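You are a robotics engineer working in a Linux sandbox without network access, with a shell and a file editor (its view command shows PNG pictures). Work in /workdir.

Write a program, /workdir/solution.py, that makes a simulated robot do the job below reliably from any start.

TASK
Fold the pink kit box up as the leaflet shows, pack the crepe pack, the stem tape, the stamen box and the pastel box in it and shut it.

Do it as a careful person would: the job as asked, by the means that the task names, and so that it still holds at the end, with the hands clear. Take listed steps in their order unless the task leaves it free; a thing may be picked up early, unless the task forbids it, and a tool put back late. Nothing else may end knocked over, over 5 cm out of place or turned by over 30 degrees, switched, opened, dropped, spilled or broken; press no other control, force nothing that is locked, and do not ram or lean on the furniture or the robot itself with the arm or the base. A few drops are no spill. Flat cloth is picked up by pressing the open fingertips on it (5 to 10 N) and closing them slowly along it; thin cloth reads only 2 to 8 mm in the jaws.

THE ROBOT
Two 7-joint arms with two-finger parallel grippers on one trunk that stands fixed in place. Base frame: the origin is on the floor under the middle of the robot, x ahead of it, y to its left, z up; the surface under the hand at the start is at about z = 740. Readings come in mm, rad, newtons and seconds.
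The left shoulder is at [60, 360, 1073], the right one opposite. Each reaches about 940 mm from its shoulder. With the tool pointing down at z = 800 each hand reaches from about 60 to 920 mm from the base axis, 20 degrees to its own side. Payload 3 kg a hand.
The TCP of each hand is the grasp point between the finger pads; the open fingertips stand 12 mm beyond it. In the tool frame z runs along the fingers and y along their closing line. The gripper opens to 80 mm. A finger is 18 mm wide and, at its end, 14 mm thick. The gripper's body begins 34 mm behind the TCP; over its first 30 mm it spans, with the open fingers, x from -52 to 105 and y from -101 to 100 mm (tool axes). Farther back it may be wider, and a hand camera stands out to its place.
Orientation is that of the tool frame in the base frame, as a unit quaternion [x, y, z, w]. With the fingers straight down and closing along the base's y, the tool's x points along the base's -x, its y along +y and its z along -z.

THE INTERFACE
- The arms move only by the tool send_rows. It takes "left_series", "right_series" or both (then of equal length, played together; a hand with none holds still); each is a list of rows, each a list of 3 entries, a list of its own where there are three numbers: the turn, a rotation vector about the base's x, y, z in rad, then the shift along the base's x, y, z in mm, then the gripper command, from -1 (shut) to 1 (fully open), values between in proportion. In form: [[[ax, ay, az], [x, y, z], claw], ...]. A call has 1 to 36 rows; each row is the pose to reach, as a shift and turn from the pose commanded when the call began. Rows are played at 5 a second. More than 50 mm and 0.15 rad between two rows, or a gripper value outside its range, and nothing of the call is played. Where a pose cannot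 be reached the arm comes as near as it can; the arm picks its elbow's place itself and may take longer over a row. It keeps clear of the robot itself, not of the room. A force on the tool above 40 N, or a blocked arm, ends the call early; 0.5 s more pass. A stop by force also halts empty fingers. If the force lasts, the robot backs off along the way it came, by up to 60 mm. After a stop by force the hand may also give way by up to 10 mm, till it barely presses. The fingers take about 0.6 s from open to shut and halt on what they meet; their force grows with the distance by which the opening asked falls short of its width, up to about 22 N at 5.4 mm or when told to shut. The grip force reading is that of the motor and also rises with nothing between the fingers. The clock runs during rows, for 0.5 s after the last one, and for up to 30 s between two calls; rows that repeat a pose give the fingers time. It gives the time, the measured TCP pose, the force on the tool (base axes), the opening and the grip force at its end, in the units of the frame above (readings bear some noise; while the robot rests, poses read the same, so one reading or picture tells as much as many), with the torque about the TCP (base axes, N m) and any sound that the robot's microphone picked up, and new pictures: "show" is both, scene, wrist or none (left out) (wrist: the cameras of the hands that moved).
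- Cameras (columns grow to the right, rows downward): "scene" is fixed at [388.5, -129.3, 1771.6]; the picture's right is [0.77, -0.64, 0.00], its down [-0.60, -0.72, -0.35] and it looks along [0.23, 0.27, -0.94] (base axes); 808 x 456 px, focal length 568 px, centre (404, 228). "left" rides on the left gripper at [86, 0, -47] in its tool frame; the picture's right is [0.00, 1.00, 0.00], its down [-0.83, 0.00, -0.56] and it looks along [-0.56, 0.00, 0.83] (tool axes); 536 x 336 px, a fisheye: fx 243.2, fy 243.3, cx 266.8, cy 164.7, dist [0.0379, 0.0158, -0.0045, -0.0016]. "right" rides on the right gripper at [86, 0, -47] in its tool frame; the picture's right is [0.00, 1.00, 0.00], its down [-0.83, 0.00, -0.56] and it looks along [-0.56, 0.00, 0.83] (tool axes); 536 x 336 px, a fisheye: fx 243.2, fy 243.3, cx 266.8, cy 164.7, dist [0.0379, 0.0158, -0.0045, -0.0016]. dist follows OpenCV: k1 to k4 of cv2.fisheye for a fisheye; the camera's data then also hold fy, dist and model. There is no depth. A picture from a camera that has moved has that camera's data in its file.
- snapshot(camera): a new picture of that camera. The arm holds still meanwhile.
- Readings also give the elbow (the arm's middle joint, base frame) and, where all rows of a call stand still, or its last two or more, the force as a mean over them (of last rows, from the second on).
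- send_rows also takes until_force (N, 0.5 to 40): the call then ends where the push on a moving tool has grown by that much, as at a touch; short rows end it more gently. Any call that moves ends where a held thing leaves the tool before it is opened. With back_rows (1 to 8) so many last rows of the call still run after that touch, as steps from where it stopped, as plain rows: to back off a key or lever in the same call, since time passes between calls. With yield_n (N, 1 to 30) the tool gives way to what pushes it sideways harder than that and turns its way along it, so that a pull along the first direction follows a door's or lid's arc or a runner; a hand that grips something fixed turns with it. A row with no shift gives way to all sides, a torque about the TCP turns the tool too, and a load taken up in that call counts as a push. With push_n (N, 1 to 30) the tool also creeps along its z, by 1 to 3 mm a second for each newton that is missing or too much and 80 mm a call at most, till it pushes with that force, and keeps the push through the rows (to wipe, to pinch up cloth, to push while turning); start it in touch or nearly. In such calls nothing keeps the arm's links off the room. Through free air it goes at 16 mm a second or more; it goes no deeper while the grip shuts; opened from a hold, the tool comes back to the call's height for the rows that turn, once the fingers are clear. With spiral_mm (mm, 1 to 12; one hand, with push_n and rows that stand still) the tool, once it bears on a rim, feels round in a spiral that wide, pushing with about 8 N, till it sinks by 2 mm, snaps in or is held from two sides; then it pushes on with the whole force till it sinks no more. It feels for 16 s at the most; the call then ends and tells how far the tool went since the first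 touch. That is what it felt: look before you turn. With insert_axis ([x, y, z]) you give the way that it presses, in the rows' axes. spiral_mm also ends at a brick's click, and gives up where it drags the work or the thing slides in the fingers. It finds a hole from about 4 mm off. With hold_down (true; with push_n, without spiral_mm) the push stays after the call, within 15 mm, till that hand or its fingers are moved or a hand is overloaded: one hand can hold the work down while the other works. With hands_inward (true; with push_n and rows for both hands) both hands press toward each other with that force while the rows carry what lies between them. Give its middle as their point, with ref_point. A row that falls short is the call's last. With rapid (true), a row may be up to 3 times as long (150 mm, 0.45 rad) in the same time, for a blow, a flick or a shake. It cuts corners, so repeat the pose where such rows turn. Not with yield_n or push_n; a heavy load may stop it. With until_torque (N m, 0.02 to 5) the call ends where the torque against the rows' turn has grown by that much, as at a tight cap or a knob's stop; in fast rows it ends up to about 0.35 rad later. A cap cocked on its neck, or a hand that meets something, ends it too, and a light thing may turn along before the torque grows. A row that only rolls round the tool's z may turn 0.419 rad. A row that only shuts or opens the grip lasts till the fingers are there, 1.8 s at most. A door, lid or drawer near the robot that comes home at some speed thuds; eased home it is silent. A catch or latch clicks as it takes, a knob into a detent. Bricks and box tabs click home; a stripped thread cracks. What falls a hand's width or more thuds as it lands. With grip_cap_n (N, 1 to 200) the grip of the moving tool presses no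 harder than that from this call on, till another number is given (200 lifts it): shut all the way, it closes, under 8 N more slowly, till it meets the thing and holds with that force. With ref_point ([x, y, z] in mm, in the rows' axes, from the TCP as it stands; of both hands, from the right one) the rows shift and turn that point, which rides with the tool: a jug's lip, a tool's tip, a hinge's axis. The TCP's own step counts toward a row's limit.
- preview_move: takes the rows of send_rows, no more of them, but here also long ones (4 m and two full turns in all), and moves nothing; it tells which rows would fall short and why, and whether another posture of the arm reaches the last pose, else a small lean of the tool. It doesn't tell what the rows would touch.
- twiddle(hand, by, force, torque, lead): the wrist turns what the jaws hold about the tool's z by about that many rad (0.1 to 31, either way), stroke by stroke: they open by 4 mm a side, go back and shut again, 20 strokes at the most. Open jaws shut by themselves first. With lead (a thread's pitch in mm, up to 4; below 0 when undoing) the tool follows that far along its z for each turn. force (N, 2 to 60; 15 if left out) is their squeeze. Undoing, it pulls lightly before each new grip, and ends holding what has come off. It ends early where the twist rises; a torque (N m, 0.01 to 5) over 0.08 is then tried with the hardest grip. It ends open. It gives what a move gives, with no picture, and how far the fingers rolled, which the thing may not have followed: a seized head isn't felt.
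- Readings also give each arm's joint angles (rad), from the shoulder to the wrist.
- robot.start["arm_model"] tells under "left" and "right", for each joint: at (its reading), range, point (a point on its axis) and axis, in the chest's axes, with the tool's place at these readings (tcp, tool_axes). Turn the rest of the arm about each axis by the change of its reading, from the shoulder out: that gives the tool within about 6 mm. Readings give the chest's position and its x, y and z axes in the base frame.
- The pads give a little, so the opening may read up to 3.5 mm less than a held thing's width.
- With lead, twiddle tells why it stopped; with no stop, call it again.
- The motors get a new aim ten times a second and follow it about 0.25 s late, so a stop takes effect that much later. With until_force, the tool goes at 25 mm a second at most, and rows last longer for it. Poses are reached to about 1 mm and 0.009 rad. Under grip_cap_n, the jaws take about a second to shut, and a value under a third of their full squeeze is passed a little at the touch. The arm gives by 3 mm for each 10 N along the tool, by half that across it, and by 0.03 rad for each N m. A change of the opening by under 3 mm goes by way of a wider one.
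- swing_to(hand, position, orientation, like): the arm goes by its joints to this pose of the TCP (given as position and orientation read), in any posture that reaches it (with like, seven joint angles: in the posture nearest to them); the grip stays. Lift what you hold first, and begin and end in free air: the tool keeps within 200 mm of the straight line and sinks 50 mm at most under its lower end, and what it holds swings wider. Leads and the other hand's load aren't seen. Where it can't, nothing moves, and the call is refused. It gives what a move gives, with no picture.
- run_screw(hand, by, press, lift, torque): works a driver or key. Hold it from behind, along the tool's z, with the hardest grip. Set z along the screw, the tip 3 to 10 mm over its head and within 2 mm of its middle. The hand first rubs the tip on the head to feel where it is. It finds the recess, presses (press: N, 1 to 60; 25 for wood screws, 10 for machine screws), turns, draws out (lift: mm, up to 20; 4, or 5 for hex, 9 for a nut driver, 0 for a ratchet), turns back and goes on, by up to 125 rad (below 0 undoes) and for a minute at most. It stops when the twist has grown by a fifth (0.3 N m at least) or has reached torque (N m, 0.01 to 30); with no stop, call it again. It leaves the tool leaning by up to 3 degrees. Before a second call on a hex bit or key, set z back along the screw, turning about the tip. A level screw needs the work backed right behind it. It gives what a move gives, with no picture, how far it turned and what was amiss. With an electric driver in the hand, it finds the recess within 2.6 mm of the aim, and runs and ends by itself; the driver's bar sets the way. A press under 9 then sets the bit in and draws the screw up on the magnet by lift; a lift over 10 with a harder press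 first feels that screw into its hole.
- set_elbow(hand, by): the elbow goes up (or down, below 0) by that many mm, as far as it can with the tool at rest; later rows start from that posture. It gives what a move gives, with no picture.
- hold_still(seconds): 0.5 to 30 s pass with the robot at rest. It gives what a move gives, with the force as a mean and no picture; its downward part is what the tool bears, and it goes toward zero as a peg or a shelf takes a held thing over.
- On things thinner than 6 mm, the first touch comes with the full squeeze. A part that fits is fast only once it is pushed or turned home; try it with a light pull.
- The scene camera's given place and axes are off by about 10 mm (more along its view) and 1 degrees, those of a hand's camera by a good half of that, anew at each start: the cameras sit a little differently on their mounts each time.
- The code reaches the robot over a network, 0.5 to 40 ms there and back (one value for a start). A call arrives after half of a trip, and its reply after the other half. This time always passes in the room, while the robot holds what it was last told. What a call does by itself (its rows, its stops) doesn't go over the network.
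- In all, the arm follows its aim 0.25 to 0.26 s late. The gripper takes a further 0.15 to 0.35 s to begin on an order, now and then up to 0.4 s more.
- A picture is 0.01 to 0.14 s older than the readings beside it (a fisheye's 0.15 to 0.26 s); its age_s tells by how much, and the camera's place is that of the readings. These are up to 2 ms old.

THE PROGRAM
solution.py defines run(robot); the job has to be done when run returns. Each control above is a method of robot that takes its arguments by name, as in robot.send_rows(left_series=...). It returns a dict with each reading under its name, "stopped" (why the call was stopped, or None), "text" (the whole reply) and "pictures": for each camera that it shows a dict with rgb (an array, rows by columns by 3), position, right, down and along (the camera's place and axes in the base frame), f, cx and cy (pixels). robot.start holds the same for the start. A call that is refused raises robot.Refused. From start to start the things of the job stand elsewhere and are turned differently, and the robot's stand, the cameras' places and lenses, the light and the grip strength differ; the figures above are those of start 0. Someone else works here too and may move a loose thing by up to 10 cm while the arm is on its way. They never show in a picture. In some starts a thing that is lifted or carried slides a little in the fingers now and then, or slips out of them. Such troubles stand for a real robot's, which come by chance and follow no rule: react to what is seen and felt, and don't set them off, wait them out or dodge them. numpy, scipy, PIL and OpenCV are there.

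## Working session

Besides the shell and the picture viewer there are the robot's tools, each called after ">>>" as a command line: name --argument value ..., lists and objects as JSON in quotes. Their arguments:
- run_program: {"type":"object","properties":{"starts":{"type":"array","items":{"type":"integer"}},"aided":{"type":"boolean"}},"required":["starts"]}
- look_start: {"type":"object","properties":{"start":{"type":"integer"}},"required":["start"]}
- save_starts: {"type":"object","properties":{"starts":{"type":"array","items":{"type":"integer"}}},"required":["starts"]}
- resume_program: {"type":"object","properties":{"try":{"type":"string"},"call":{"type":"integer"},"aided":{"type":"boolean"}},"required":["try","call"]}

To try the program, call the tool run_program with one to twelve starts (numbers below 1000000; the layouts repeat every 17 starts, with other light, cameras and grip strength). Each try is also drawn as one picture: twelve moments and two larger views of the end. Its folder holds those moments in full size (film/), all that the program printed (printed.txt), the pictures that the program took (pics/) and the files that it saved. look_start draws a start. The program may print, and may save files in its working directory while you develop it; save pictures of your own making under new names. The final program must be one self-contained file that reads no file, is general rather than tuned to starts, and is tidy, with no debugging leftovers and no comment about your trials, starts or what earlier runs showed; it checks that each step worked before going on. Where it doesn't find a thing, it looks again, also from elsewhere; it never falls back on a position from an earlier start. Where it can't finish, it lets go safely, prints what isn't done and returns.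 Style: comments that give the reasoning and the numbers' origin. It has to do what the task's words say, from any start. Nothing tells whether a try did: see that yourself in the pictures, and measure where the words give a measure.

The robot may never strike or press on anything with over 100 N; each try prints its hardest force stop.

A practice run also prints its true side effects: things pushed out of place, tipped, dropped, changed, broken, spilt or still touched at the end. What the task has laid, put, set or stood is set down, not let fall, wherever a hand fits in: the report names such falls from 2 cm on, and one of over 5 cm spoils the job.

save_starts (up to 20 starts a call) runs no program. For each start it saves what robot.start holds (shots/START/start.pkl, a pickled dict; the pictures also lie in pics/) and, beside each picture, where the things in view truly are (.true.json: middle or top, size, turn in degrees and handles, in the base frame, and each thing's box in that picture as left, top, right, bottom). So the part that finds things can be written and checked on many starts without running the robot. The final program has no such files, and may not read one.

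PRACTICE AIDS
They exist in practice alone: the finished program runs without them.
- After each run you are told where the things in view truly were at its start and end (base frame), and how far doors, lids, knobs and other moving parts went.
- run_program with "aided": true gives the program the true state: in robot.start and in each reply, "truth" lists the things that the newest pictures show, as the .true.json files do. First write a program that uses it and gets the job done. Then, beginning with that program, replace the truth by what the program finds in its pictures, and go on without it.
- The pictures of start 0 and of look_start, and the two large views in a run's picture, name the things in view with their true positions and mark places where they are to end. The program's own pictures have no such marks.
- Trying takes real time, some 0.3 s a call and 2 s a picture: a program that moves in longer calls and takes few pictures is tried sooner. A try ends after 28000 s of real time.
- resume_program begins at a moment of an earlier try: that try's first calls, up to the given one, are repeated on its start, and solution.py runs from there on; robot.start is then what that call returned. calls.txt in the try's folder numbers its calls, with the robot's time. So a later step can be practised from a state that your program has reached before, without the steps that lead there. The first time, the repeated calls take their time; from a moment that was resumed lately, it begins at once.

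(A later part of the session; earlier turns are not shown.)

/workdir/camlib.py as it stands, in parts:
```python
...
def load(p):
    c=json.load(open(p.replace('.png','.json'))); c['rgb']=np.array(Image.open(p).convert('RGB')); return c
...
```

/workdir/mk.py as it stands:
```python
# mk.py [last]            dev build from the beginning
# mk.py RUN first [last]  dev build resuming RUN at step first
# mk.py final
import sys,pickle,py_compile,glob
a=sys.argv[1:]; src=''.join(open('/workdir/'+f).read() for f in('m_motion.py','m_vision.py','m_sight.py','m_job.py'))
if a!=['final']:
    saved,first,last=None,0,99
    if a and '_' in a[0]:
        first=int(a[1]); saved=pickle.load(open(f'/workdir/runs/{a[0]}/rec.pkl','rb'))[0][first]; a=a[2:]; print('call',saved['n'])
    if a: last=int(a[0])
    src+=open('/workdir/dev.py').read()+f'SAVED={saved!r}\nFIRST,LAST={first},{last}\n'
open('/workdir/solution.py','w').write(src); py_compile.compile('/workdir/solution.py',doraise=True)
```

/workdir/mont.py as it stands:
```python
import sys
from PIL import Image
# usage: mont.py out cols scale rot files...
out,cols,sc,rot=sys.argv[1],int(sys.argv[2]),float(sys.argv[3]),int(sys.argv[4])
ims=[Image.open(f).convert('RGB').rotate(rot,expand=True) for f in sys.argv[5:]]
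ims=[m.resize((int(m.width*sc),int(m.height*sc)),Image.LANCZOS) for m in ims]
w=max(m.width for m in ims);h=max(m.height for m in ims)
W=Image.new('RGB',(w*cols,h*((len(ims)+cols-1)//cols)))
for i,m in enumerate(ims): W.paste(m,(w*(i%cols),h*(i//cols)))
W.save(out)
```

>>> run_program --starts '[108,109,110,111,112,113]'

```text
start 108: the program ran to its end; ended at 1246 s after 670 calls; force stops 0; side effects: none; picture: runs/054_start108/film.png
truly, at the start (base frame, mm): pink kit box middle [660.0, 286.0, 741.0], turned 8.0 degrees; crepe pack middle [773.0, 14.0, 748.0], turned -178.0 degrees; pink kit box inside top [660.0, 287.0, 743.0], turned 8.0 degrees; stem tape middle [570.0, -10.0, 748.0], turned 61.0 degrees; stamen box middle [502.0, 103.0, 748.0], turned -13.0 degrees; pastel box middle [677.0, -151.0, 748.0], turned 74.0 degrees; pink kit box left side middle [544.0, 269.0, 741.0], turned to 0.0 degrees (shut 90.0, open 0.0); pink kit box left back ear middle [529.0, 375.0, 741.0], turned to 0.0 degrees (shut 90.0, open 0.0); pink kit box left front ear middle [559.0, 163.0, 741.0], turned to -0.0 degrees (shut 90.0, open 0.0); pink kit box left lid wing middle [524.0, 481.0, 741.0], turned to 0.0 degrees (shut 90.0, open 0.0); pink kit box back wall middle [645.0, 392.0, 741.0], turned to -0.0 degrees (shut 90.0, open 0.0); pink kit box front wall middle [675.0, 180.0, 741.0], turned to -0.0 degrees (shut 90.0, open 0.0); pink kit box lid middle [630.0, 493.0, 741.0], turned to 0.0 degrees (shut 90.0, open 0.0); pink kit box wall top middle [679.0, 151.0, 741.0], turned to -0.0 degrees (shut 90.0, open 0.0); pink kit box inner wall middle [683.0, 123.0, 741.0], turned to -0.0 degrees (shut 90.0, open 0.0); pink kit box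 right side middle [776.0, 302.0, 741.0], turned to 0.0 degrees (shut 90.0, open 0.0)
truly, at the end (base frame, mm): pink kit box middle [471.0, 169.0, 742.0], turned 10.0 degrees; crepe pack middle [500.0, -171.0, 748.0], turned 90.0 degrees; pink kit box inside top [470.0, 170.0, 743.0], turned 10.0 degrees; stem tape middle [430.0, -102.0, 748.0], turned -22.0 degrees; stamen box middle [560.0, -88.0, 748.0], turned -90.0 degrees; pastel box middle [677.0, -151.0, 748.0], turned 74.0 degrees; pink kit box lid flap middle [421.0, 453.0, 762.0], turned to 80.8 degrees (shut 90.0, open 0.0); pink kit box right lid wing middle [531.0, 395.0, 758.0], turned to 56.1 degrees (shut 90.0, open 0.0); pink kit box lid middle [435.0, 375.0, 741.0], turned to 0.0 degrees (shut 90.0, open 0.0); pink kit box left lid wing middle [349.0, 363.0, 761.0], turned to 93.0 degrees (shut 90.0, open 0.0); pink kit box wall top middle [484.0, 91.0, 793.0], turned to 84.4 degrees (shut 90.0, open 0.0); pink kit box front wall middle [485.0, 88.0, 767.0], turned to 89.5 degrees (shut 90.0, open 0.0); pink kit box inner wall middle [484.0, 95.0, 768.0], turned to 94.8 degrees (shut 90.0, open 0.0); pink kit box back wall middle [452.0, 274.0, 742.0], turned to -0.0 degrees (shut 90.0, open 0.0); pink kit box right back ear middle [519.0, 258.0, 767.0], turned to 87.0 degrees (shut 90.0, open 0.0); pink kit box left back ear middle [394.0, 236.0, 768.0], turned to 87.2 degrees (shut 90.0, open 0.0)
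truly, parts that move: pink kit box left side turns from 90 (shut) to 0 (open) degrees: 0 at the start, 0 to 144.1 on the way, 88.9 at the end; pink kit box left back ear turns from 90 (shut) to 0 (open) degrees: 0 at the start, -22.2 to 147.5 on the way, 87.2 at the end; pink kit box left front ear turns from 90 (shut) to 0 (open) degrees: -0 at the start, -22.2 to 148 on the way, 89.6 at the end; pink kit box left lid wing turns from 90 (shut) to 0 (open) degrees: 0 at the start, 0 to 155.5 on the way, 93 at the end; pink kit box back wall turns from 90 (shut) to 0 (open) degrees: -0 at the start, -0.3 to 1.7 on the way, -0 at the end; pink kit box front wall turns from 90 (shut) to 0 (open) degrees: -0 at the start, -0 to 90.5 on the way, 89.5 at the end; pink kit box lid turns from 90 (shut) to 0 (open) degrees: 0 at the start, -0.1 to 0.4 on the way, 0 at the end; pink kit box wall top turns from 90 (shut) to 0 (open) degrees: -0 at the start, -0 to 150.7 on the way, 84.4 at the end
Looking again: the fingers meet something beside the crepe pack.
Looking again: the fingers meet something beside the crepe pack.
Looking again: the fingers meet something beside the crepe pack.
Looking again: the fingers meet something beside the crepe pack.
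Looking again: the fingers meet something beside the crepe pack.
Looking again: the fingers meet something beside the crepe pack.
Looking again: the fingers meet something beside the crepe pack.
Looking again: the fingers meet something beside the crepe pack.
Looking again: the fingers meet something beside the crepe pack.
Stopped: the fingers meet something beside the crepe pack. Not done: pack the crepe pack; pack the stem tape; pack the stamen box; pack the pastel box; shut the lid.

start 109: the program ran to its end; ended at 1244 s after 611 calls; force stops 0; side effects: none; picture: runs/054_start109/film.png
truly, at the start (base frame, mm): pink kit box middle [538.0, 250.0, 741.0], turned -26.0 degrees; crepe pack middle [643.0, -19.0, 748.0], turned 135.0 degrees; pink kit box inside top [539.0, 252.0, 743.0], turned -26.0 degrees; stem tape middle [724.0, 88.0, 748.0], turned -109.0 degrees; stamen box middle [667.0, -120.0, 748.0], turned 9.0 degrees; pastel box middle [518.0, -100.0, 748.0], turned 89.0 degrees; pink kit box back wall middle [585.0, 346.0, 741.0], turned to -0.0 degrees (shut 90.0, open 0.0); pink kit box right back ear middle [690.0, 294.0, 741.0], turned to 0.0 degrees (shut 90.0, open 0.0); pink kit box lid middle [630.0, 438.0, 741.0], turned to 0.0 degrees (shut 90.0, open 0.0); pink kit box right side middle [643.0, 198.0, 741.0], turned to 0.0 degrees (shut 90.0, open 0.0); pink kit box right lid wing middle [727.0, 393.0, 741.0], turned to 0.0 degrees (shut 90.0, open 0.0); pink kit box left back ear middle [480.0, 398.0, 741.0], turned to 0.0 degrees (shut 90.0, open 0.0); pink kit box left lid wing middle [536.0, 488.0, 741.0], turned to 0.0 degrees (shut 90.0, open 0.0); pink kit box left side middle [433.0, 302.0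, 741.0], turned to 0.0 degrees (shut 90.0, open 0.0); pink kit box lid flap middle [673.0, 525.0, 741.0], turned to 0.0 degrees (shut 90.0, open 0.0); pink kit box front wall middle [490.0, 154.0, 741.0], turned to -0.0 degrees (shut 90.0, open 0.0)
truly, at the end (base frame, mm): pink kit box inside top [474.0, 167.0, 743.0], turned 11.0 degrees; pink kit box wall top middle [490.0, 89.0, 792.0], turned to 94.9 degrees (shut 90.0, open 0.0); pink kit box front wall middle [490.0, 85.0, 767.0], turned to 89.5 degrees (shut 90.0, open 0.0); pink kit box inner wall middle [489.0, 92.0, 767.0], turned to 84.2 degrees (shut 90.0, open 0.0); pink kit box lid flap middle [488.0, 96.0, 765.0], turned to 88.4 degrees (shut 90.0, open 0.0); pink kit box back wall middle [458.0, 246.0, 767.0], turned to 90.4 degrees (shut 90.0, open 0.0); pink kit box left side middle [385.0, 148.0, 767.0], turned to 89.8 degrees (shut 90.0, open 0.0); pink kit box left lid wing middle [390.0, 151.0, 770.0], turned to 92.8 degrees (shut 90.0, open 0.0); pink kit box lid middle [473.0, 170.0, 789.0], turned to 91.9 degrees (shut 90.0, open 0.0)
truly, parts that move: pink kit box back wall turns from 90 (shut) to 0 (open) degrees: -0 at the start, -0.3 to 90.5 on the way, 90.4 at the end; pink kit box right back ear turns from 90 (shut) to 0 (open) degrees: 0 at the start, -21.7 to 147.4 on the way, 90 at the end; pink kit box lid turns from 90 (shut) to 0 (open) degrees: 0 at the start, -0.6 to 91.9 on the way, 91.9 at the end; pink kit box right side turns from 90 (shut) to 0 (open) degrees: 0 at the start, 0 to 143.9 on the way, 89.8 at the end; pink kit box right lid wing turns from 90 (shut) to 0 (open) degrees: 0 at the start, 0 to 98.6 on the way, 87.9 at the end; pink kit box left back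 ear turns from 90 (shut) to 0 (open) degrees: 0 at the start, -22.4 to 147.1 on the way, 90 at the end; pink kit box left lid wing turns from 90 (shut) to 0 (open) degrees: 0 at the start, 0 to 155.4 on the way, 92.8 at the end; pink kit box left side turns from 90 (shut) to 0 (open) degrees: 0 at the start, 0 to 144.2 on the way, 89.8 at the end
The box is folded, packed and shut.

start 110: the program ran to its end; ended at 1213 s after 590 calls; force stops 0; side effects: none; picture: runs/054_start110/film.png
truly, at the start (base frame, mm): pink kit box middle [544.0, 175.0, 741.0], turned -27.0 degrees; crepe pack middle [517.0, -103.0, 748.0], turned -61.0 degrees; pink kit box inside top [545.0, 177.0, 743.0], turned -27.0 degrees; stem tape middle [838.0, -74.0, 748.0], turned -56.0 degrees; stamen box middle [632.0, -122.0, 748.0], turned -158.0 degrees; pastel box middle [729.0, -62.0, 748.0], turned 132.0 degrees; pink kit box back wall middle [592.0, 271.0, 741.0], turned to -0.0 degrees (shut 90.0, open 0.0); pink kit box right back ear middle [696.0, 218.0, 741.0], turned to 0.0 degrees (shut 90.0, open 0.0); pink kit box right side middle [649.0, 122.0, 741.0], turned to 0.0 degrees (shut 90.0, open 0.0); pink kit box left back ear middle [488.0, 323.0, 741.0], turned to 0.0 degrees (shut 90.0, open 0.0); pink kit box lid middle [638.0, 362.0, 741.0], turned to 0.0 degrees (shut 90.0, open 0.0); pink kit box left side middle [439.0, 228.0, 741.0], turned to 0.0 degrees (shut 90.0, open 0.0); pink kit box right lid wing middle [735.0, 317.0, 741.0], turned to 0.0 degrees (shut 90.0, open 0.0); pink kit box front wall middle [496.0, 80.0, 741.0], turned to -0.0 degrees (shut 90.0, open 0.0); pink kit box left lid wing middle [544.0, 413.0, 741.0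], turned to 0.0 degrees (shut 90.0, open 0.0); pink kit box right front ear middle [600.0, 27.0, 741.0], turned to -0.0 degrees (shut 90.0, open 0.0)
truly, at the end (base frame, mm): pink kit box middle [468.0, 166.0, 741.0], turned 10.0 degrees; pink kit box inside top [468.0, 168.0, 743.0], turned 10.0 degrees; pink kit box wall top middle [481.0, 89.0, 792.0], turned to 93.3 degrees (shut 90.0, open 0.0); pink kit box front wall middle [482.0, 85.0, 767.0], turned to 89.5 degrees (shut 90.0, open 0.0); pink kit box inner wall middle [481.0, 92.0, 767.0], turned to 85.9 degrees (shut 90.0, open 0.0); pink kit box back wall middle [455.0, 246.0, 767.0], turned to 90.4 degrees (shut 90.0, open 0.0); pink kit box left side middle [378.0, 151.0, 767.0], turned to 89.6 degrees (shut 90.0, open 0.0); pink kit box lid middle [468.0, 171.0, 789.0], turned to 91.9 degrees (shut 90.0, open 0.0)
truly, parts that move: pink kit box back wall turns from 90 (shut) to 0 (open) degrees: -0 at the start, -3.9 to 90.5 on the way, 90.4 at the end; pink kit box right back ear turns from 90 (shut) to 0 (open) degrees: 0 at the start, -23.7 to 147.1 on the way, 90 at the end; pink kit box right side turns from 90 (shut) to 0 (open) degrees: 0 at the start, 0 to 144.7 on the way, 89.6 at the end; pink kit box left back ear turns from 90 (shut) to 0 (open) degrees: 0 at the start, -20.1 to 146.8 on the way, 90 at the end; pink kit box lid turns from 90 (shut) to 0 (open) degrees: 0 at the start, -0.6 to 91.9 on the way, 91.9 at the end; pink kit box left side turns from 90 (shut) to 0 (open) degrees: 0 at the start, 0 to 143.3 on the way, 89.6 at the end; pink kit box right lid wing turns from 90 (shut) to 0 (open) degrees: 0 at the start, 0 to 98.3 on the way, 87.9 at the end; pink kit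 box front wall turns from 90 (shut) to 0 (open) degrees: -0 at the start, -0 to 90.5 on the way, 89.5 at the end
The box is folded, packed and shut.

start 111: the program ran to its end; ended at 1195 s after 572 calls; force stops 0; side effects: none; picture: runs/054_start111/film.png
truly, at the start (base frame, mm): pink kit box middle [468.0, 125.0, 741.0], turned -23.0 degrees; crepe pack middle [519.0, -144.0, 748.0], turned -132.0 degrees; pink kit box inside top [469.0, 126.0, 743.0], turned -23.0 degrees; stem tape middle [649.0, -61.0, 748.0], turned -41.0 degrees; stamen box middle [482.0, -302.0, 748.0], turned 75.0 degrees; pastel box middle [561.0, -292.0, 748.0], turned 125.0 degrees; pink kit box right back ear middle [618.0, 176.0, 741.0], turned to 0.0 degrees (shut 90.0, open 0.0); pink kit box right side middle [576.0, 78.0, 741.0], turned to 0.0 degrees (shut 90.0, open 0.0); pink kit box back wall middle [511.0, 223.0, 741.0], turned to -0.0 degrees (shut 90.0, open 0.0); pink kit box right lid wing middle [651.0, 277.0, 741.0], turned to 0.0 degrees (shut 90.0, open 0.0); pink kit box lid middle [551.0, 317.0, 741.0], turned to 0.0 degrees (shut 90.0, open 0.0); pink kit box right front ear middle [533.0, -20.0, 741.0], turned to -0.0 degrees (shut 90.0, open 0.0); pink kit box front wall middle [426.0, 26.0, 741.0], turned to -0.0 degrees (shut 90.0, open 0.0); pink kit box left back ear middle [403.0, 269.0, 741.0], turned to 0.0 degrees (shut 90.0, open 0.0); pink kit box left side middle [361.0, 171.0, 741.0], turned to 0.0 degrees (shut 90.0, open 0.0); pink kit box wall top middle [414.0, 0.0, 741.0], turned to -0.0 degrees (shut 90.0, open 0.0)
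truly, at the end (base frame, mm): pink kit box inside top [471.0, 167.0, 743.0], turned 10.0 degrees; pink kit box wall top middle [485.0, 88.0, 792.0], turned to 95.0 degrees (shut 90.0, open 0.0); pink kit box front wall middle [486.0, 85.0, 767.0], turned to 89.5 degrees (shut 90.0, open 0.0); pink kit box inner wall middle [484.0, 92.0, 767.0], turned to 84.2 degrees (shut 90.0, open 0.0); pink kit box back wall middle [457.0, 245.0, 767.0], turned to 90.5 degrees (shut 90.0, open 0.0); pink kit box left side middle [381.0, 149.0, 767.0], turned to 89.8 degrees (shut 90.0, open 0.0); pink kit box left lid wing middle [386.0, 152.0, 769.0], turned to 92.7 degrees (shut 90.0, open 0.0); pink kit box lid middle [470.0, 170.0, 789.0], turned to 92.0 degrees (shut 90.0, open 0.0)
truly, parts that move: pink kit box right back ear turns from 90 (shut) to 0 (open) degrees: 0 at the start, -20.3 to 147.5 on the way, 90 at the end; pink kit box right side turns from 90 (shut) to 0 (open) degrees: 0 at the start, 0 to 143.4 on the way, 89.8 at the end; pink kit box back wall turns from 90 (shut) to 0 (open) degrees: -0 at the start, -1.4 to 90.5 on the way, 90.5 at the end; pink kit box right lid wing turns from 90 (shut) to 0 (open) degrees: 0 at the start, 0 to 99.4 on the way, 87.9 at the end; pink kit box lid turns from 90 (shut) to 0 (open) degrees: 0 at the start, -0.4 to 92 on the way, 92 at the end; pink kit box right front ear turns from 90 (shut) to 0 (open) degrees: -0 at the start, -20.4 to 147.8 on the way, 89.6 at the end; pink kit box front wall turns from 90 (shut) to 0 (open) degrees: -0 at the start, -0 to 90.5 on the way, 89.5 at the end; pink kit box left back ear turns from 90 (shut) to 0 (open) degrees: 0 at the start, -22.9 to 147.4 on the way, 90 at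 the end
The box is folded, packed and shut.

start 112: the program ran to its end; ended at 1204 s after 589 calls; force stops 0; side effects: none; picture: runs/054_start112/film.png
truly, at the start (base frame, mm): pink kit box middle [544.0, 242.0, 741.0], turned 15.0 degrees; crepe pack middle [454.0, -173.0, 748.0], turned 82.0 degrees; pink kit box inside top [543.0, 244.0, 743.0], turned 15.0 degrees; stem tape middle [639.0, -7.0, 748.0], turned 92.0 degrees; stamen box middle [697.0, -186.0, 748.0], turned -143.0 degrees; pastel box middle [818.0, -116.0, 748.0], turned 144.0 degrees; pink kit box front wall middle [571.0, 138.0, 741.0], turned to -0.0 degrees (shut 90.0, open 0.0); pink kit box right side middle [657.0, 272.0, 741.0], turned to 0.0 degrees (shut 90.0, open 0.0); pink kit box wall top middle [578.0, 110.0, 741.0], turned to -0.0 degrees (shut 90.0, open 0.0); pink kit box right front ear middle [684.0, 168.0, 741.0], turned to -0.0 degrees (shut 90.0, open 0.0); pink kit box back wall middle [516.0, 346.0, 741.0], turned to -0.0 degrees (shut 90.0, open 0.0); pink kit box inner wall middle [586.0, 83.0, 741.0], turned to -0.0 degrees (shut 90.0, open 0.0); pink kit box left side middle [430.0, 212.0, 741.0], turned to 0.0 degrees (shut 90.0, open 0.0); pink kit box right back ear middle [630.0, 375.0, 741.0], turned to 0.0 degrees (shut 90.0, open 0.0); pink kit box left front ear middle [458.0, 108.0, 741.0], turned to -0.0 degrees (shut 90.0, open 0.0); pink kit box left back ear middle [403.0, 316.0, 741.0], turned to 0.0 degrees (shut 90.0, open 0.0)
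truly, at the end (base frame, mm): pink kit box middle [472.0, 165.0, 742.0], turned 11.0 degrees; pink kit box inside top [471.0, 167.0, 743.0], turned 11.0 degrees; pink kit box wall top middle [486.0, 88.0, 792.0], turned to 94.9 degrees (shut 90.0, open 0.0); pink kit box front wall middle [486.0, 85.0, 767.0], turned to 89.5 degrees (shut 90.0, open 0.0); pink kit box inner wall middle [485.0, 92.0, 767.0], turned to 84.2 degrees (shut 90.0, open 0.0); pink kit box back wall middle [457.0, 245.0, 767.0], turned to 90.5 degrees (shut 90.0, open 0.0); pink kit box left side middle [381.0, 149.0, 767.0], turned to 89.8 degrees (shut 90.0, open 0.0); pink kit box lid middle [471.0, 170.0, 789.0], turned to 92.0 degrees (shut 90.0, open 0.0)
truly, parts that move: pink kit box front wall turns from 90 (shut) to 0 (open) degrees: -0 at the start, -0 to 90.5 on the way, 89.5 at the end; pink kit box right side turns from 90 (shut) to 0 (open) degrees: 0 at the start, 0 to 144.9 on the way, 89.8 at the end; pink kit box wall top turns from 90 (shut) to 0 (open) degrees: -0 at the start, -0 to 150.5 on the way, 94.9 at the end; pink kit box right front ear turns from 90 (shut) to 0 (open) degrees: -0 at the start, -24.3 to 147.7 on the way, 89.6 at the end; pink kit box back wall turns from 90 (shut) to 0 (open) degrees: -0 at the start, -0.2 to 90.5 on the way, 90.5 at the end; pink kit box inner wall turns from 90 (shut) to 0 (open) degrees: -0 at the start, -0 to 104.7 on the way, 84.2 at the end; pink kit box left side turns from 90 (shut) to 0 (open) degrees: 0 at the start, 0 to 142.8 on the way, 89.8 at the end; pink kit box right back ear turns from 90 (shut) to 0 (open) degrees: 0 at the start, -24.2 to 146.1 on the way, 90 at the end
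The box is folded, packed and shut.

start 113: the program ran to its end; ended at 1165 s after 555 calls; force stops 0; side effects: none; picture: runs/054_start113/film.png
truly, at the start (base frame, mm): pink kit box middle [562.0, 185.0, 741.0], turned 70.0 degrees; crepe pack middle [660.0, -62.0, 748.0], turned -17.0 degrees; pink kit box inside top [560.0, 185.0, 743.0], turned 70.0 degrees; stem tape middle [834.0, -37.0, 748.0], turned -63.0 degrees; stamen box middle [780.0, -143.0, 748.0], turned 155.0 degrees; pastel box middle [584.0, -219.0, 748.0], turned -167.0 degrees; pink kit box right side middle [603.0, 295.0, 741.0], turned to 0.0 degrees (shut 90.0, open 0.0); pink kit box right front ear middle [703.0, 257.0, 741.0], turned to -0.0 degrees (shut 90.0, open 0.0); pink kit box right back ear middle [503.0, 332.0, 741.0], turned to 0.0 degrees (shut 90.0, open 0.0); pink kit box front wall middle [662.0, 147.0, 741.0], turned to -0.0 degrees (shut 90.0, open 0.0); pink kit box back wall middle [461.0, 222.0, 741.0], turned to -0.0 degrees (shut 90.0, open 0.0); pink kit box wall top middle [689.0, 137.0, 741.0], turned to -0.0 degrees (shut 90.0, open 0.0); pink kit box inner wall middle [716.0, 127.0, 741.0], turned to -0.0 degrees (shut 90.0, open 0.0); pink kit box left side middle [521.0, 75.0, 741.0], turned to 0.0 degrees (shut 90.0, open 0.0); pink kit box right lid wing middle [400.0, 359.0, 741.0], turned to 0.0 degrees (shut 90.0, open 0.0); pink kit box left front ear middle [621.0, 38.0, 741.0], turned to -0.0 degrees (shut 90.0, open 0.0)
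truly, at the end (base frame, mm): pink kit box inside top [473.0, 166.0, 743.0], turned 11.0 degrees; pink kit box wall top middle [487.0, 87.0, 792.0], turned to 95.0 degrees (shut 90.0, open 0.0); pink kit box front wall middle [488.0, 84.0, 767.0], turned to 89.5 degrees (shut 90.0, open 0.0); pink kit box inner wall middle [487.0, 91.0, 767.0], turned to 84.2 degrees (shut 90.0, open 0.0); pink kit box back wall middle [458.0, 244.0, 767.0], turned to 90.4 degrees (shut 90.0, open 0.0); pink kit box left side middle [383.0, 147.0, 767.0], turned to 89.8 degrees (shut 90.0, open 0.0); pink kit box left lid wing middle [388.0, 150.0, 769.0], turned to 93.6 degrees (shut 90.0, open 0.0); pink kit box lid middle [472.0, 169.0, 789.0], turned to 92.1 degrees (shut 90.0, open 0.0)
truly, parts that move: pink kit box right side turns from 90 (shut) to 0 (open) degrees: 0 at the start, 0 to 144.6 on the way, 89.8 at the end; pink kit box right front ear turns from 90 (shut) to 0 (open) degrees: -0 at the start, -23.5 to 147.6 on the way, 89.6 at the end; pink kit box right back ear turns from 90 (shut) to 0 (open) degrees: 0 at the start, -23.4 to 146.4 on the way, 89.9 at the end; pink kit box front wall turns from 90 (shut) to 0 (open) degrees: -0 at the start, -0 to 90.6 on the way, 89.5 at the end; pink kit box back wall turns from 90 (shut) to 0 (open) degrees: -0 at the start, -1.3 to 90.5 on the way, 90.4 at the end; pink kit box wall top turns from 90 (shut) to 0 (open) degrees: -0 at the start, -0 to 152.1 on the way, 95 at the end; pink kit box inner wall turns from 90 (shut) to 0 (open) degrees: -0 at the start, -0 to 108.8 on the way, 84.2 at the end; pink kit box left side turns from 90 (shut) to 0 (open) degrees: 0 at the start, 0 to 144 on the way, 89.8 at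 the end
The box is folded, packed and shut.
```

```bash
cd /workdir; d=runs/054_start108; tail -n 42 $d/calls.txt | tr '\n' ';'; P=$(ls $d/pics/*.png | sort -t/ -k4 -n | tail -4); echo; echo $P; python mont.py m.png 3 0.9 0 $P $(ls $d/film/* | tail -3 | head -2)
```

```text
628 1188.0 s swing_to;629 1188.8 s swing_to;630 1192.2 s send_rows;631 1193.2 s hold_still;632 1193.3 s snapshot;633 1196.6 s send_rows;634 1197.5 s send_rows;635 1198.3 s send_rows;636 1199.4 s send_rows;637 1202.9 s send_rows;638 1203.9 s hold_still;639 1204.0 s snapshot;640 1207.5 s send_rows;641 1208.5 s hold_still;642 1208.5 s snapshot;643 1212.1 s send_rows;644 1213.1 s hold_still;645 1213.1 s snapshot;646 1214.0 s swing_to;647 1214.7 s swing_to;648 1218.0 s send_rows;649 1219.0 s hold_still;650 1219.1 s snapshot;651 1222.5 s send_rows;652 1223.4 s send_rows;653 1224.2 s send_rows;654 1225.3 s send_rows;655 1228.8 s send_rows;656 1229.8 s hold_still;657 1229.9 s snapshot;658 1233.4 s send_rows;659 1234.4 s hold_still;660 1234.5 s snapshot;661 1238.0 s send_rows;662 1239.0 s hold_still;663 1239.0 s snapshot;664 1239.9 s swing_to;665 1240.7 s swing_to;666 1242.1 s send_rows;667 1242.9 s send_rows;668 1243.6 s send_rows;669 1245.9 s send_rows;
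runs/054_start108/pics/709_right.png runs/054_start108/pics/717_right.png runs/054_start108/pics/720_right.png runs/054_start108/pics/723_right.png
```

View /workdir/m.png

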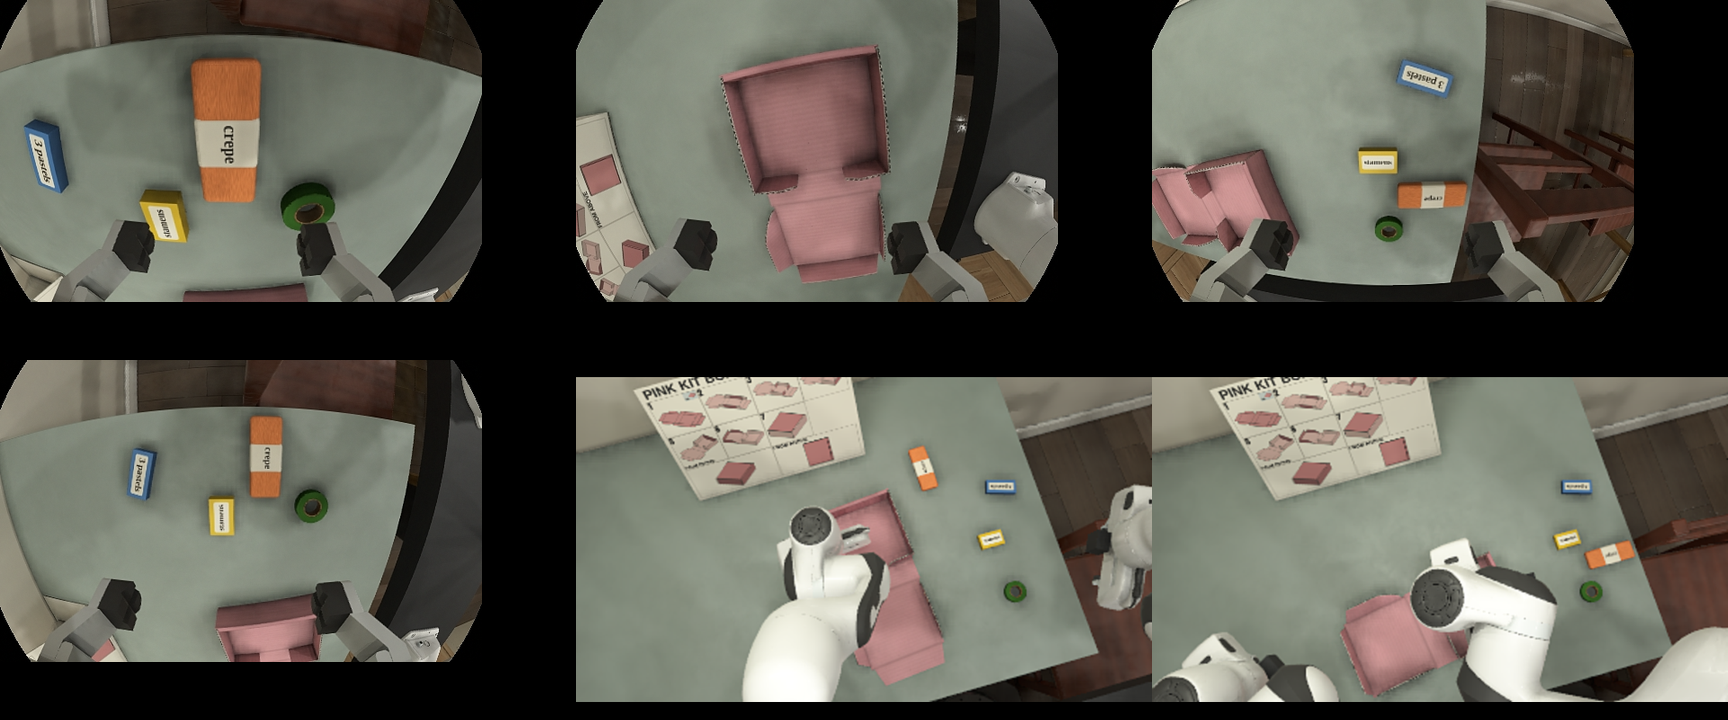

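```bash
cd /workdir; cat > solution.py <<'E'
def run(robot):
    s=robot.start
    print(s['stopped']); print(s['right_position'],s['right_orientation'],s['right_opening'],s['right_contact_force'],s['right_joint angles'],s['right_elbow'])
E
python - <<'E'
import json
j=json.load(open('/workdir/runs/054_start108/pics/709_right.json')); print({k:j[k] for k in('position','right','along')})
E
```

```text
{'position': [497.6, -247.0, 888.8], 'right': [-0.9999, -0.0126, -0.0002], 'along': [-0.0062, 0.5024, -0.8647]}
```

>>> resume_program --try "054_start108" --call 651 --aided true

```text
start 108: the program ran to its end; ended at 1221 s after 0 calls; force stops 0; side effects: chair is still touched; picture: runs/055_start108/film.png
truly, at the start (base frame, mm): pink kit box middle [660.0, 286.0, 741.0], turned 8.0 degrees; crepe pack middle [773.0, 14.0, 748.0], turned -178.0 degrees; pink kit box inside top [660.0, 287.0, 743.0], turned 8.0 degrees; stem tape middle [570.0, -10.0, 748.0], turned 61.0 degrees; stamen box middle [502.0, 103.0, 748.0], turned -13.0 degrees; pastel box middle [677.0, -151.0, 748.0], turned 74.0 degrees; pink kit box left side middle [544.0, 269.0, 741.0], turned to 0.0 degrees (shut 90.0, open 0.0); pink kit box left back ear middle [529.0, 375.0, 741.0], turned to 0.0 degrees (shut 90.0, open 0.0); pink kit box left front ear middle [559.0, 163.0, 741.0], turned to -0.0 degrees (shut 90.0, open 0.0); pink kit box left lid wing middle [524.0, 481.0, 741.0], turned to 0.0 degrees (shut 90.0, open 0.0); pink kit box back wall middle [645.0, 392.0, 741.0], turned to -0.0 degrees (shut 90.0, open 0.0); pink kit box front wall middle [675.0, 180.0, 741.0], turned to -0.0 degrees (shut 90.0, open 0.0); pink kit box lid middle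 [630.0, 493.0, 741.0], turned to 0.0 degrees (shut 90.0, open 0.0); pink kit box wall top middle [679.0, 151.0, 741.0], turned to -0.0 degrees (shut 90.0, open 0.0); pink kit box inner wall middle [683.0, 123.0, 741.0], turned to -0.0 degrees (shut 90.0, open 0.0); pink kit box right side middle [776.0, 302.0, 741.0], turned to 0.0 degrees (shut 90.0, open 0.0)
truly, at the end (base frame, mm): pink kit box middle [471.0, 168.0, 742.0], turned 10.0 degrees; crepe pack middle [500.0, -172.0, 748.0], turned 90.0 degrees; pink kit box inside top [471.0, 170.0, 743.0], turned 10.0 degrees; stem tape middle [430.0, -102.0, 748.0], turned -22.0 degrees; stamen box middle [560.0, -88.0, 748.0], turned -90.0 degrees; pastel box middle [677.0, -151.0, 748.0], turned 74.0 degrees; pink kit box lid flap middle [420.0, 453.0, 762.0], turned to 81.0 degrees (shut 90.0, open 0.0); pink kit box front wall middle [486.0, 88.0, 767.0], turned to 89.5 degrees (shut 90.0, open 0.0); pink kit box left front ear middle [423.0, 80.0, 768.0], turned to 89.6 degrees (shut 90.0, open 0.0); pink kit box wall top middle [485.0, 91.0, 793.0], turned to 84.1 degrees (shut 90.0, open 0.0); pink kit box inner wall middle [484.0, 95.0, 768.0], turned to 95.1 degrees (shut 90.0, open 0.0); pink kit box right front ear middle [546.0, 102.0, 767.0], turned to 89.6 degrees (shut 90.0, open 0.0); pink kit box right lid wing middle [529.0, 395.0, 758.0], turned to 57.6 degrees (shut 90.0, open 0.0); pink kit box lid middle [434.0, 374.0, 741.0], turned to 0.0 degrees (shut 90.0, open 0.0); pink kit box left lid wing middle [348.0, 362.0, 761.0], turned to 92.2 degrees (shut 90.0, open 0.0); pink kit box left side middle [380.0, 152.0, 767.0], turned to 88.9 degrees (shut 90.0, open 0.0)
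truly, parts that move: pink kit box left side turns from 90 (shut) to 0 (open) degrees: 0 at the start, 0 to 144.1 on the way, 88.9 at the end; pink kit box left back ear turns from 90 (shut) to 0 (open) degrees: 0 at the start, -22.2 to 147.5 on the way, 87.1 at the end; pink kit box left front ear turns from 90 (shut) to 0 (open) degrees: -0 at the start, -22.2 to 148 on the way, 89.6 at the end; pink kit box left lid wing turns from 90 (shut) to 0 (open) degrees: 0 at the start, 0 to 154.2 on the way, 92.2 at the end; pink kit box back wall turns from 90 (shut) to 0 (open) degrees: -0 at the start, -0.3 to 2 on the way, -0 at the end; pink kit box front wall turns from 90 (shut) to 0 (open) degrees: -0 at the start, -0 to 90.6 on the way, 89.5 at the end; pink kit box lid turns from 90 (shut) to 0 (open) degrees: 0 at the start, -0.1 to 0.4 on the way, 0 at the end; pink kit box wall top turns from 90 (shut) to 0 (open) degrees: -0 at the start, -0 to 153.1 on the way, 84.1 at the end
stopped in row 9 (right hand): the force on the tool changed by as much as was asked; the commanded pose now lies on the row's line, as far along as the tool got
[497.8, -169.9, 771.2] [0.71, -0.703, 0.029, 0.027] 66.1 [-0.5, 1.1, 0.7] [0.524, 0.435, -0.099, 2.421, -0.096, 0.321, -1.058] [243.9, -265.3, 1323.8]
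```

```bash
cd /workdir; python mk.py final; grep -l chair shots/*/pics/*.true.json shots/*/*.json 2>/dev/null | head -3; ls shots/6 shots/6/pics; python mont.py m.png 4 0.5 0 $(for i in $(seq 0 16); do ls shots/$i/pics/*scene.png; done); ls runs/055_start108/film
```

```text
shots/6:
pics
start.pkl

shots/6/pics:
000_left.json
000_left.png
000_left.true.json
000_right.json
000_right.png
000_right.true.json
000_scene.json
000_scene.png
000_scene.true.json
00_0s.png
01_38s.png
02_90s.png
03_130s.png
04_192s.png
05_265s.png
06_439s.png
07_611s.png
08_758s.png
09_891s.png
10_1097s.png
11_1221s.png
```

View /workdir/m.png

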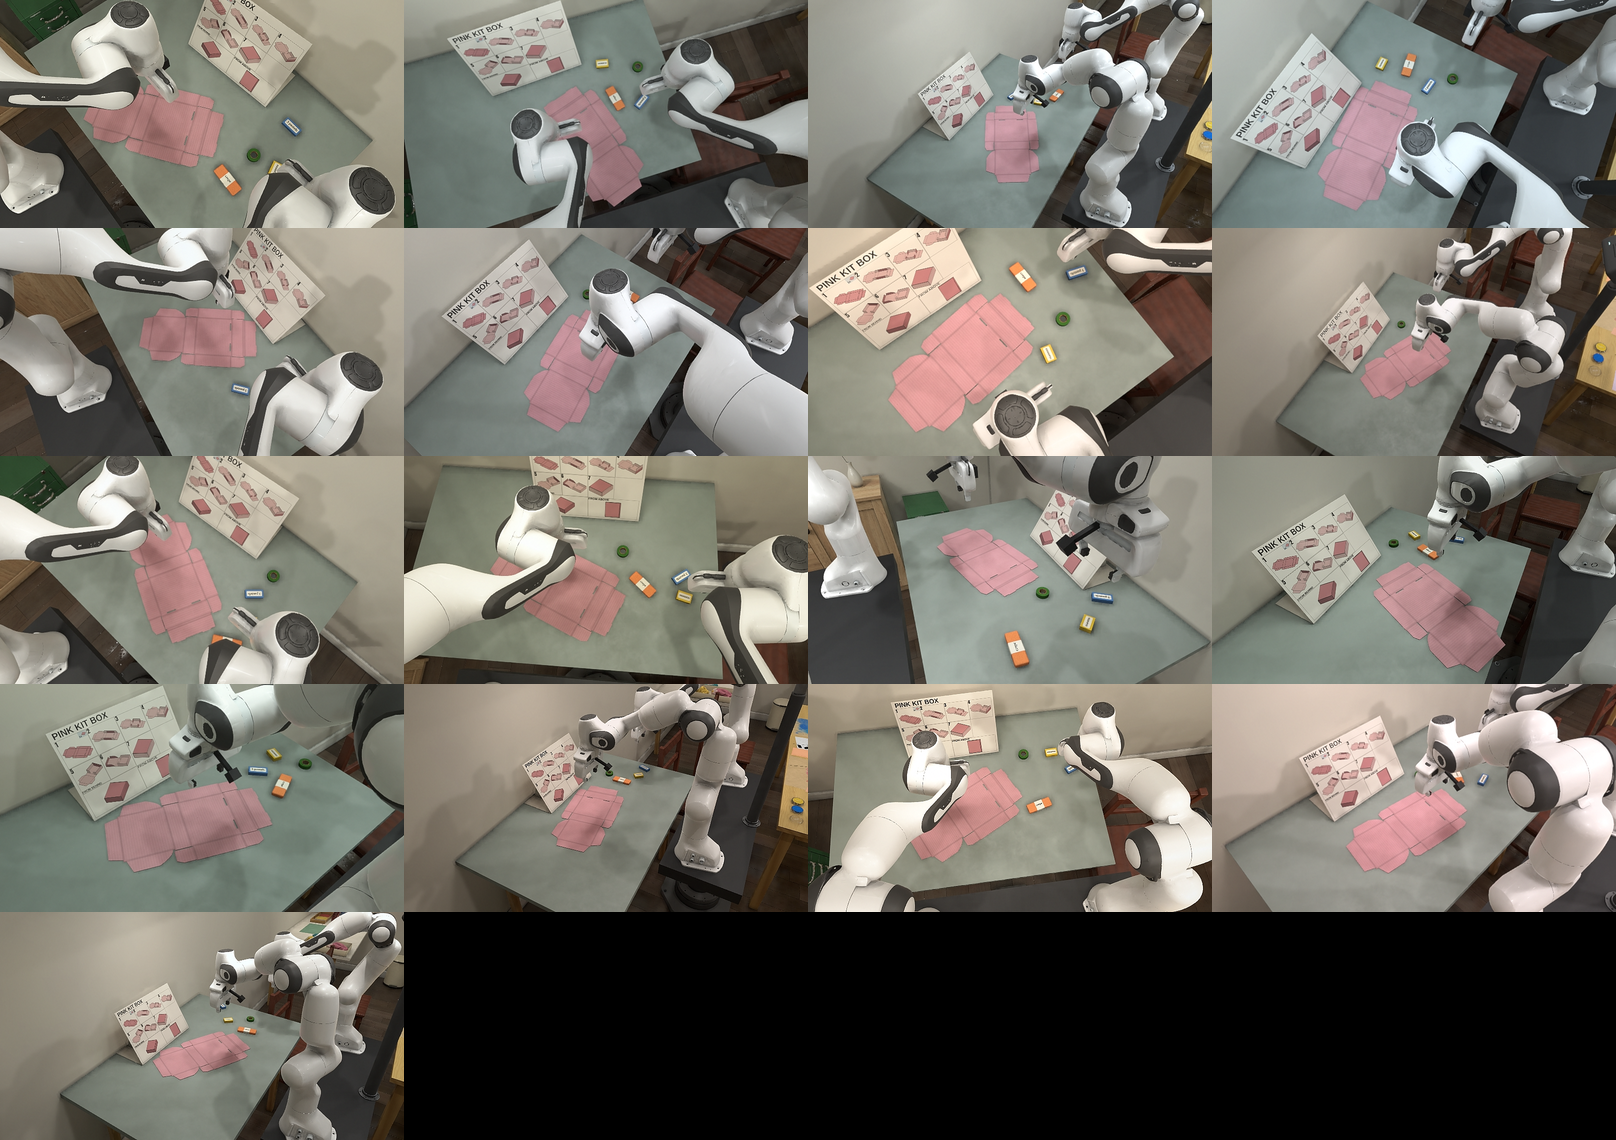

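View /workdir/runs/055_start108/film.png

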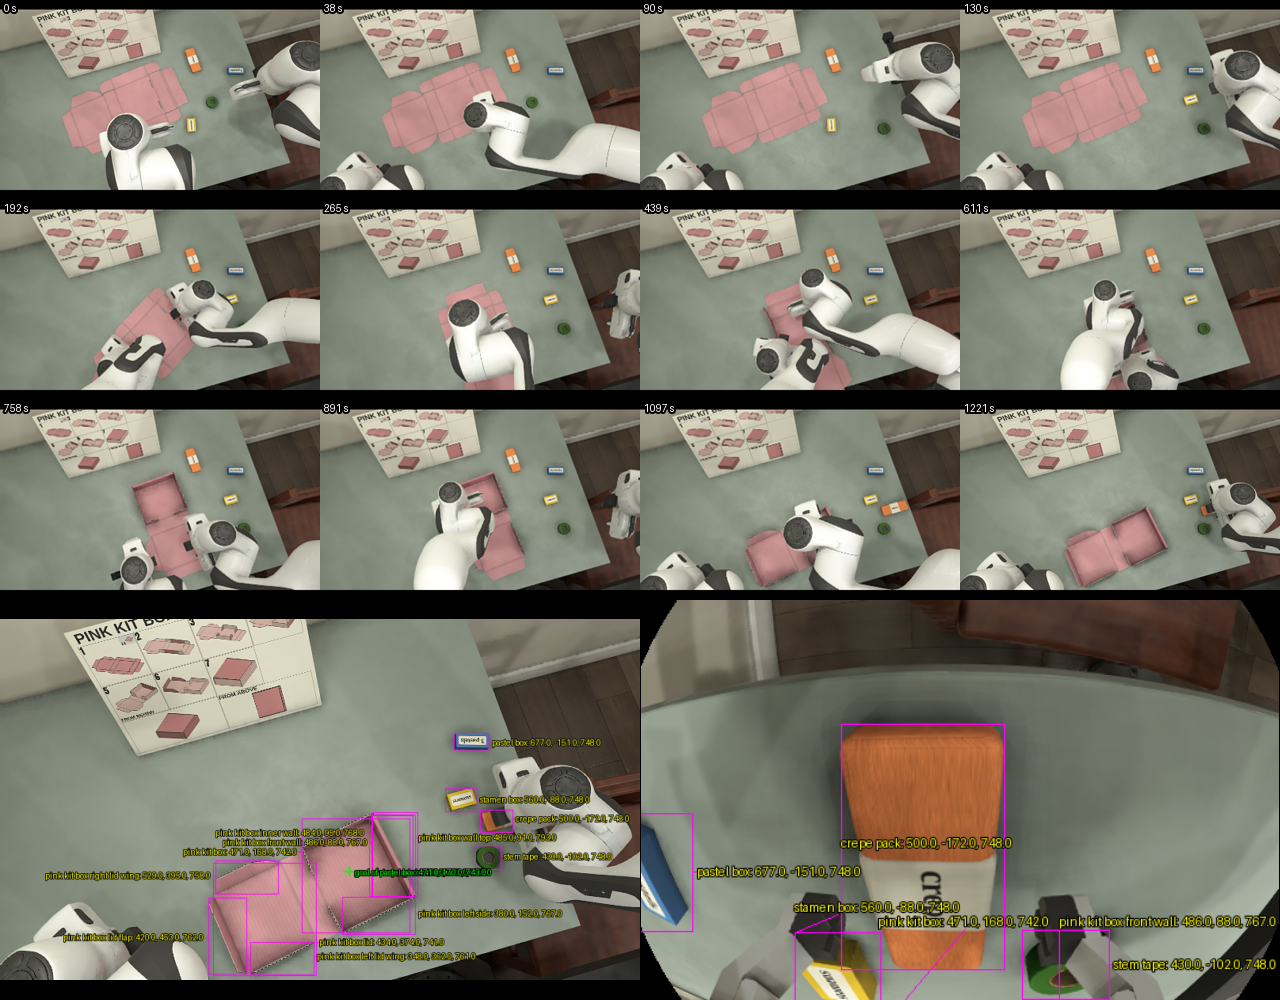

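```bash
cd /workdir; cat > rect.py <<'E'
# views rectified onto planes at several heights: an object is sharp/aligned at its own height
import json,numpy as np,cv2,sys
from PIL import Image
import solution as S
def load(f):
    j=json.load(open(f[:-4]+'.json')); j['rgb']=np.array(Image.open(f).convert('RGB')); return j
def proj(j,P):
    r=(P-j['position'])@np.array([j[k] for k in('right','down','along')]).T
    if 'dist' in j and len(j['dist'])==4:
        a=np.hypot(r[...,0],r[...,1]);t=np.arctan2(a,r[...,2]);s=t*np.polyval([*j['dist'][::-1],1],t*t)/a
    else: s=1/r[...,2]
    return (r[...,:2]*s[...,None]*j['f']+(j['cx'],j['cy'])).astype(np.float32)
V=[load(f) for f in sys.argv[1:]]
X,Y=np.meshgrid(np.arange(650,350,-1.),np.arange(-150,-600,-1.),indexing='ij')
rows=[]
for z in(780,840,900):
    r=[]
    for j in V:
        im=np.uint8(255*(cv2.remap(j['rgb'],proj(j,np.dstack([X,Y,0*X+z])),None,1)/255)**.6); im[::50]=255; im[:,::50]=255; r.append(im)
    rows.append(np.hstack(r))
Image.fromarray(np.vstack(rows)).save('m.png')
E
python rect.py runs/054_start108/pics/720_right.png shots/6/pics/000_right.png shots/6/pics/000_scene.png; grep -o '"position": [^]]*]' runs/054_start108/pics/720_right.json shots/6/pics/000_right.json shots/6/pics/000_scene.json
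```

```text
runs/054_start108/pics/720_right.json:"position": [686.7, -100.0, 1048.8]
shots/6/pics/000_right.json:"position": [585.5, -118.7, 1035.4]
shots/6/pics/000_scene.json:"position": [430.5, 297.0, 1792.5]
```

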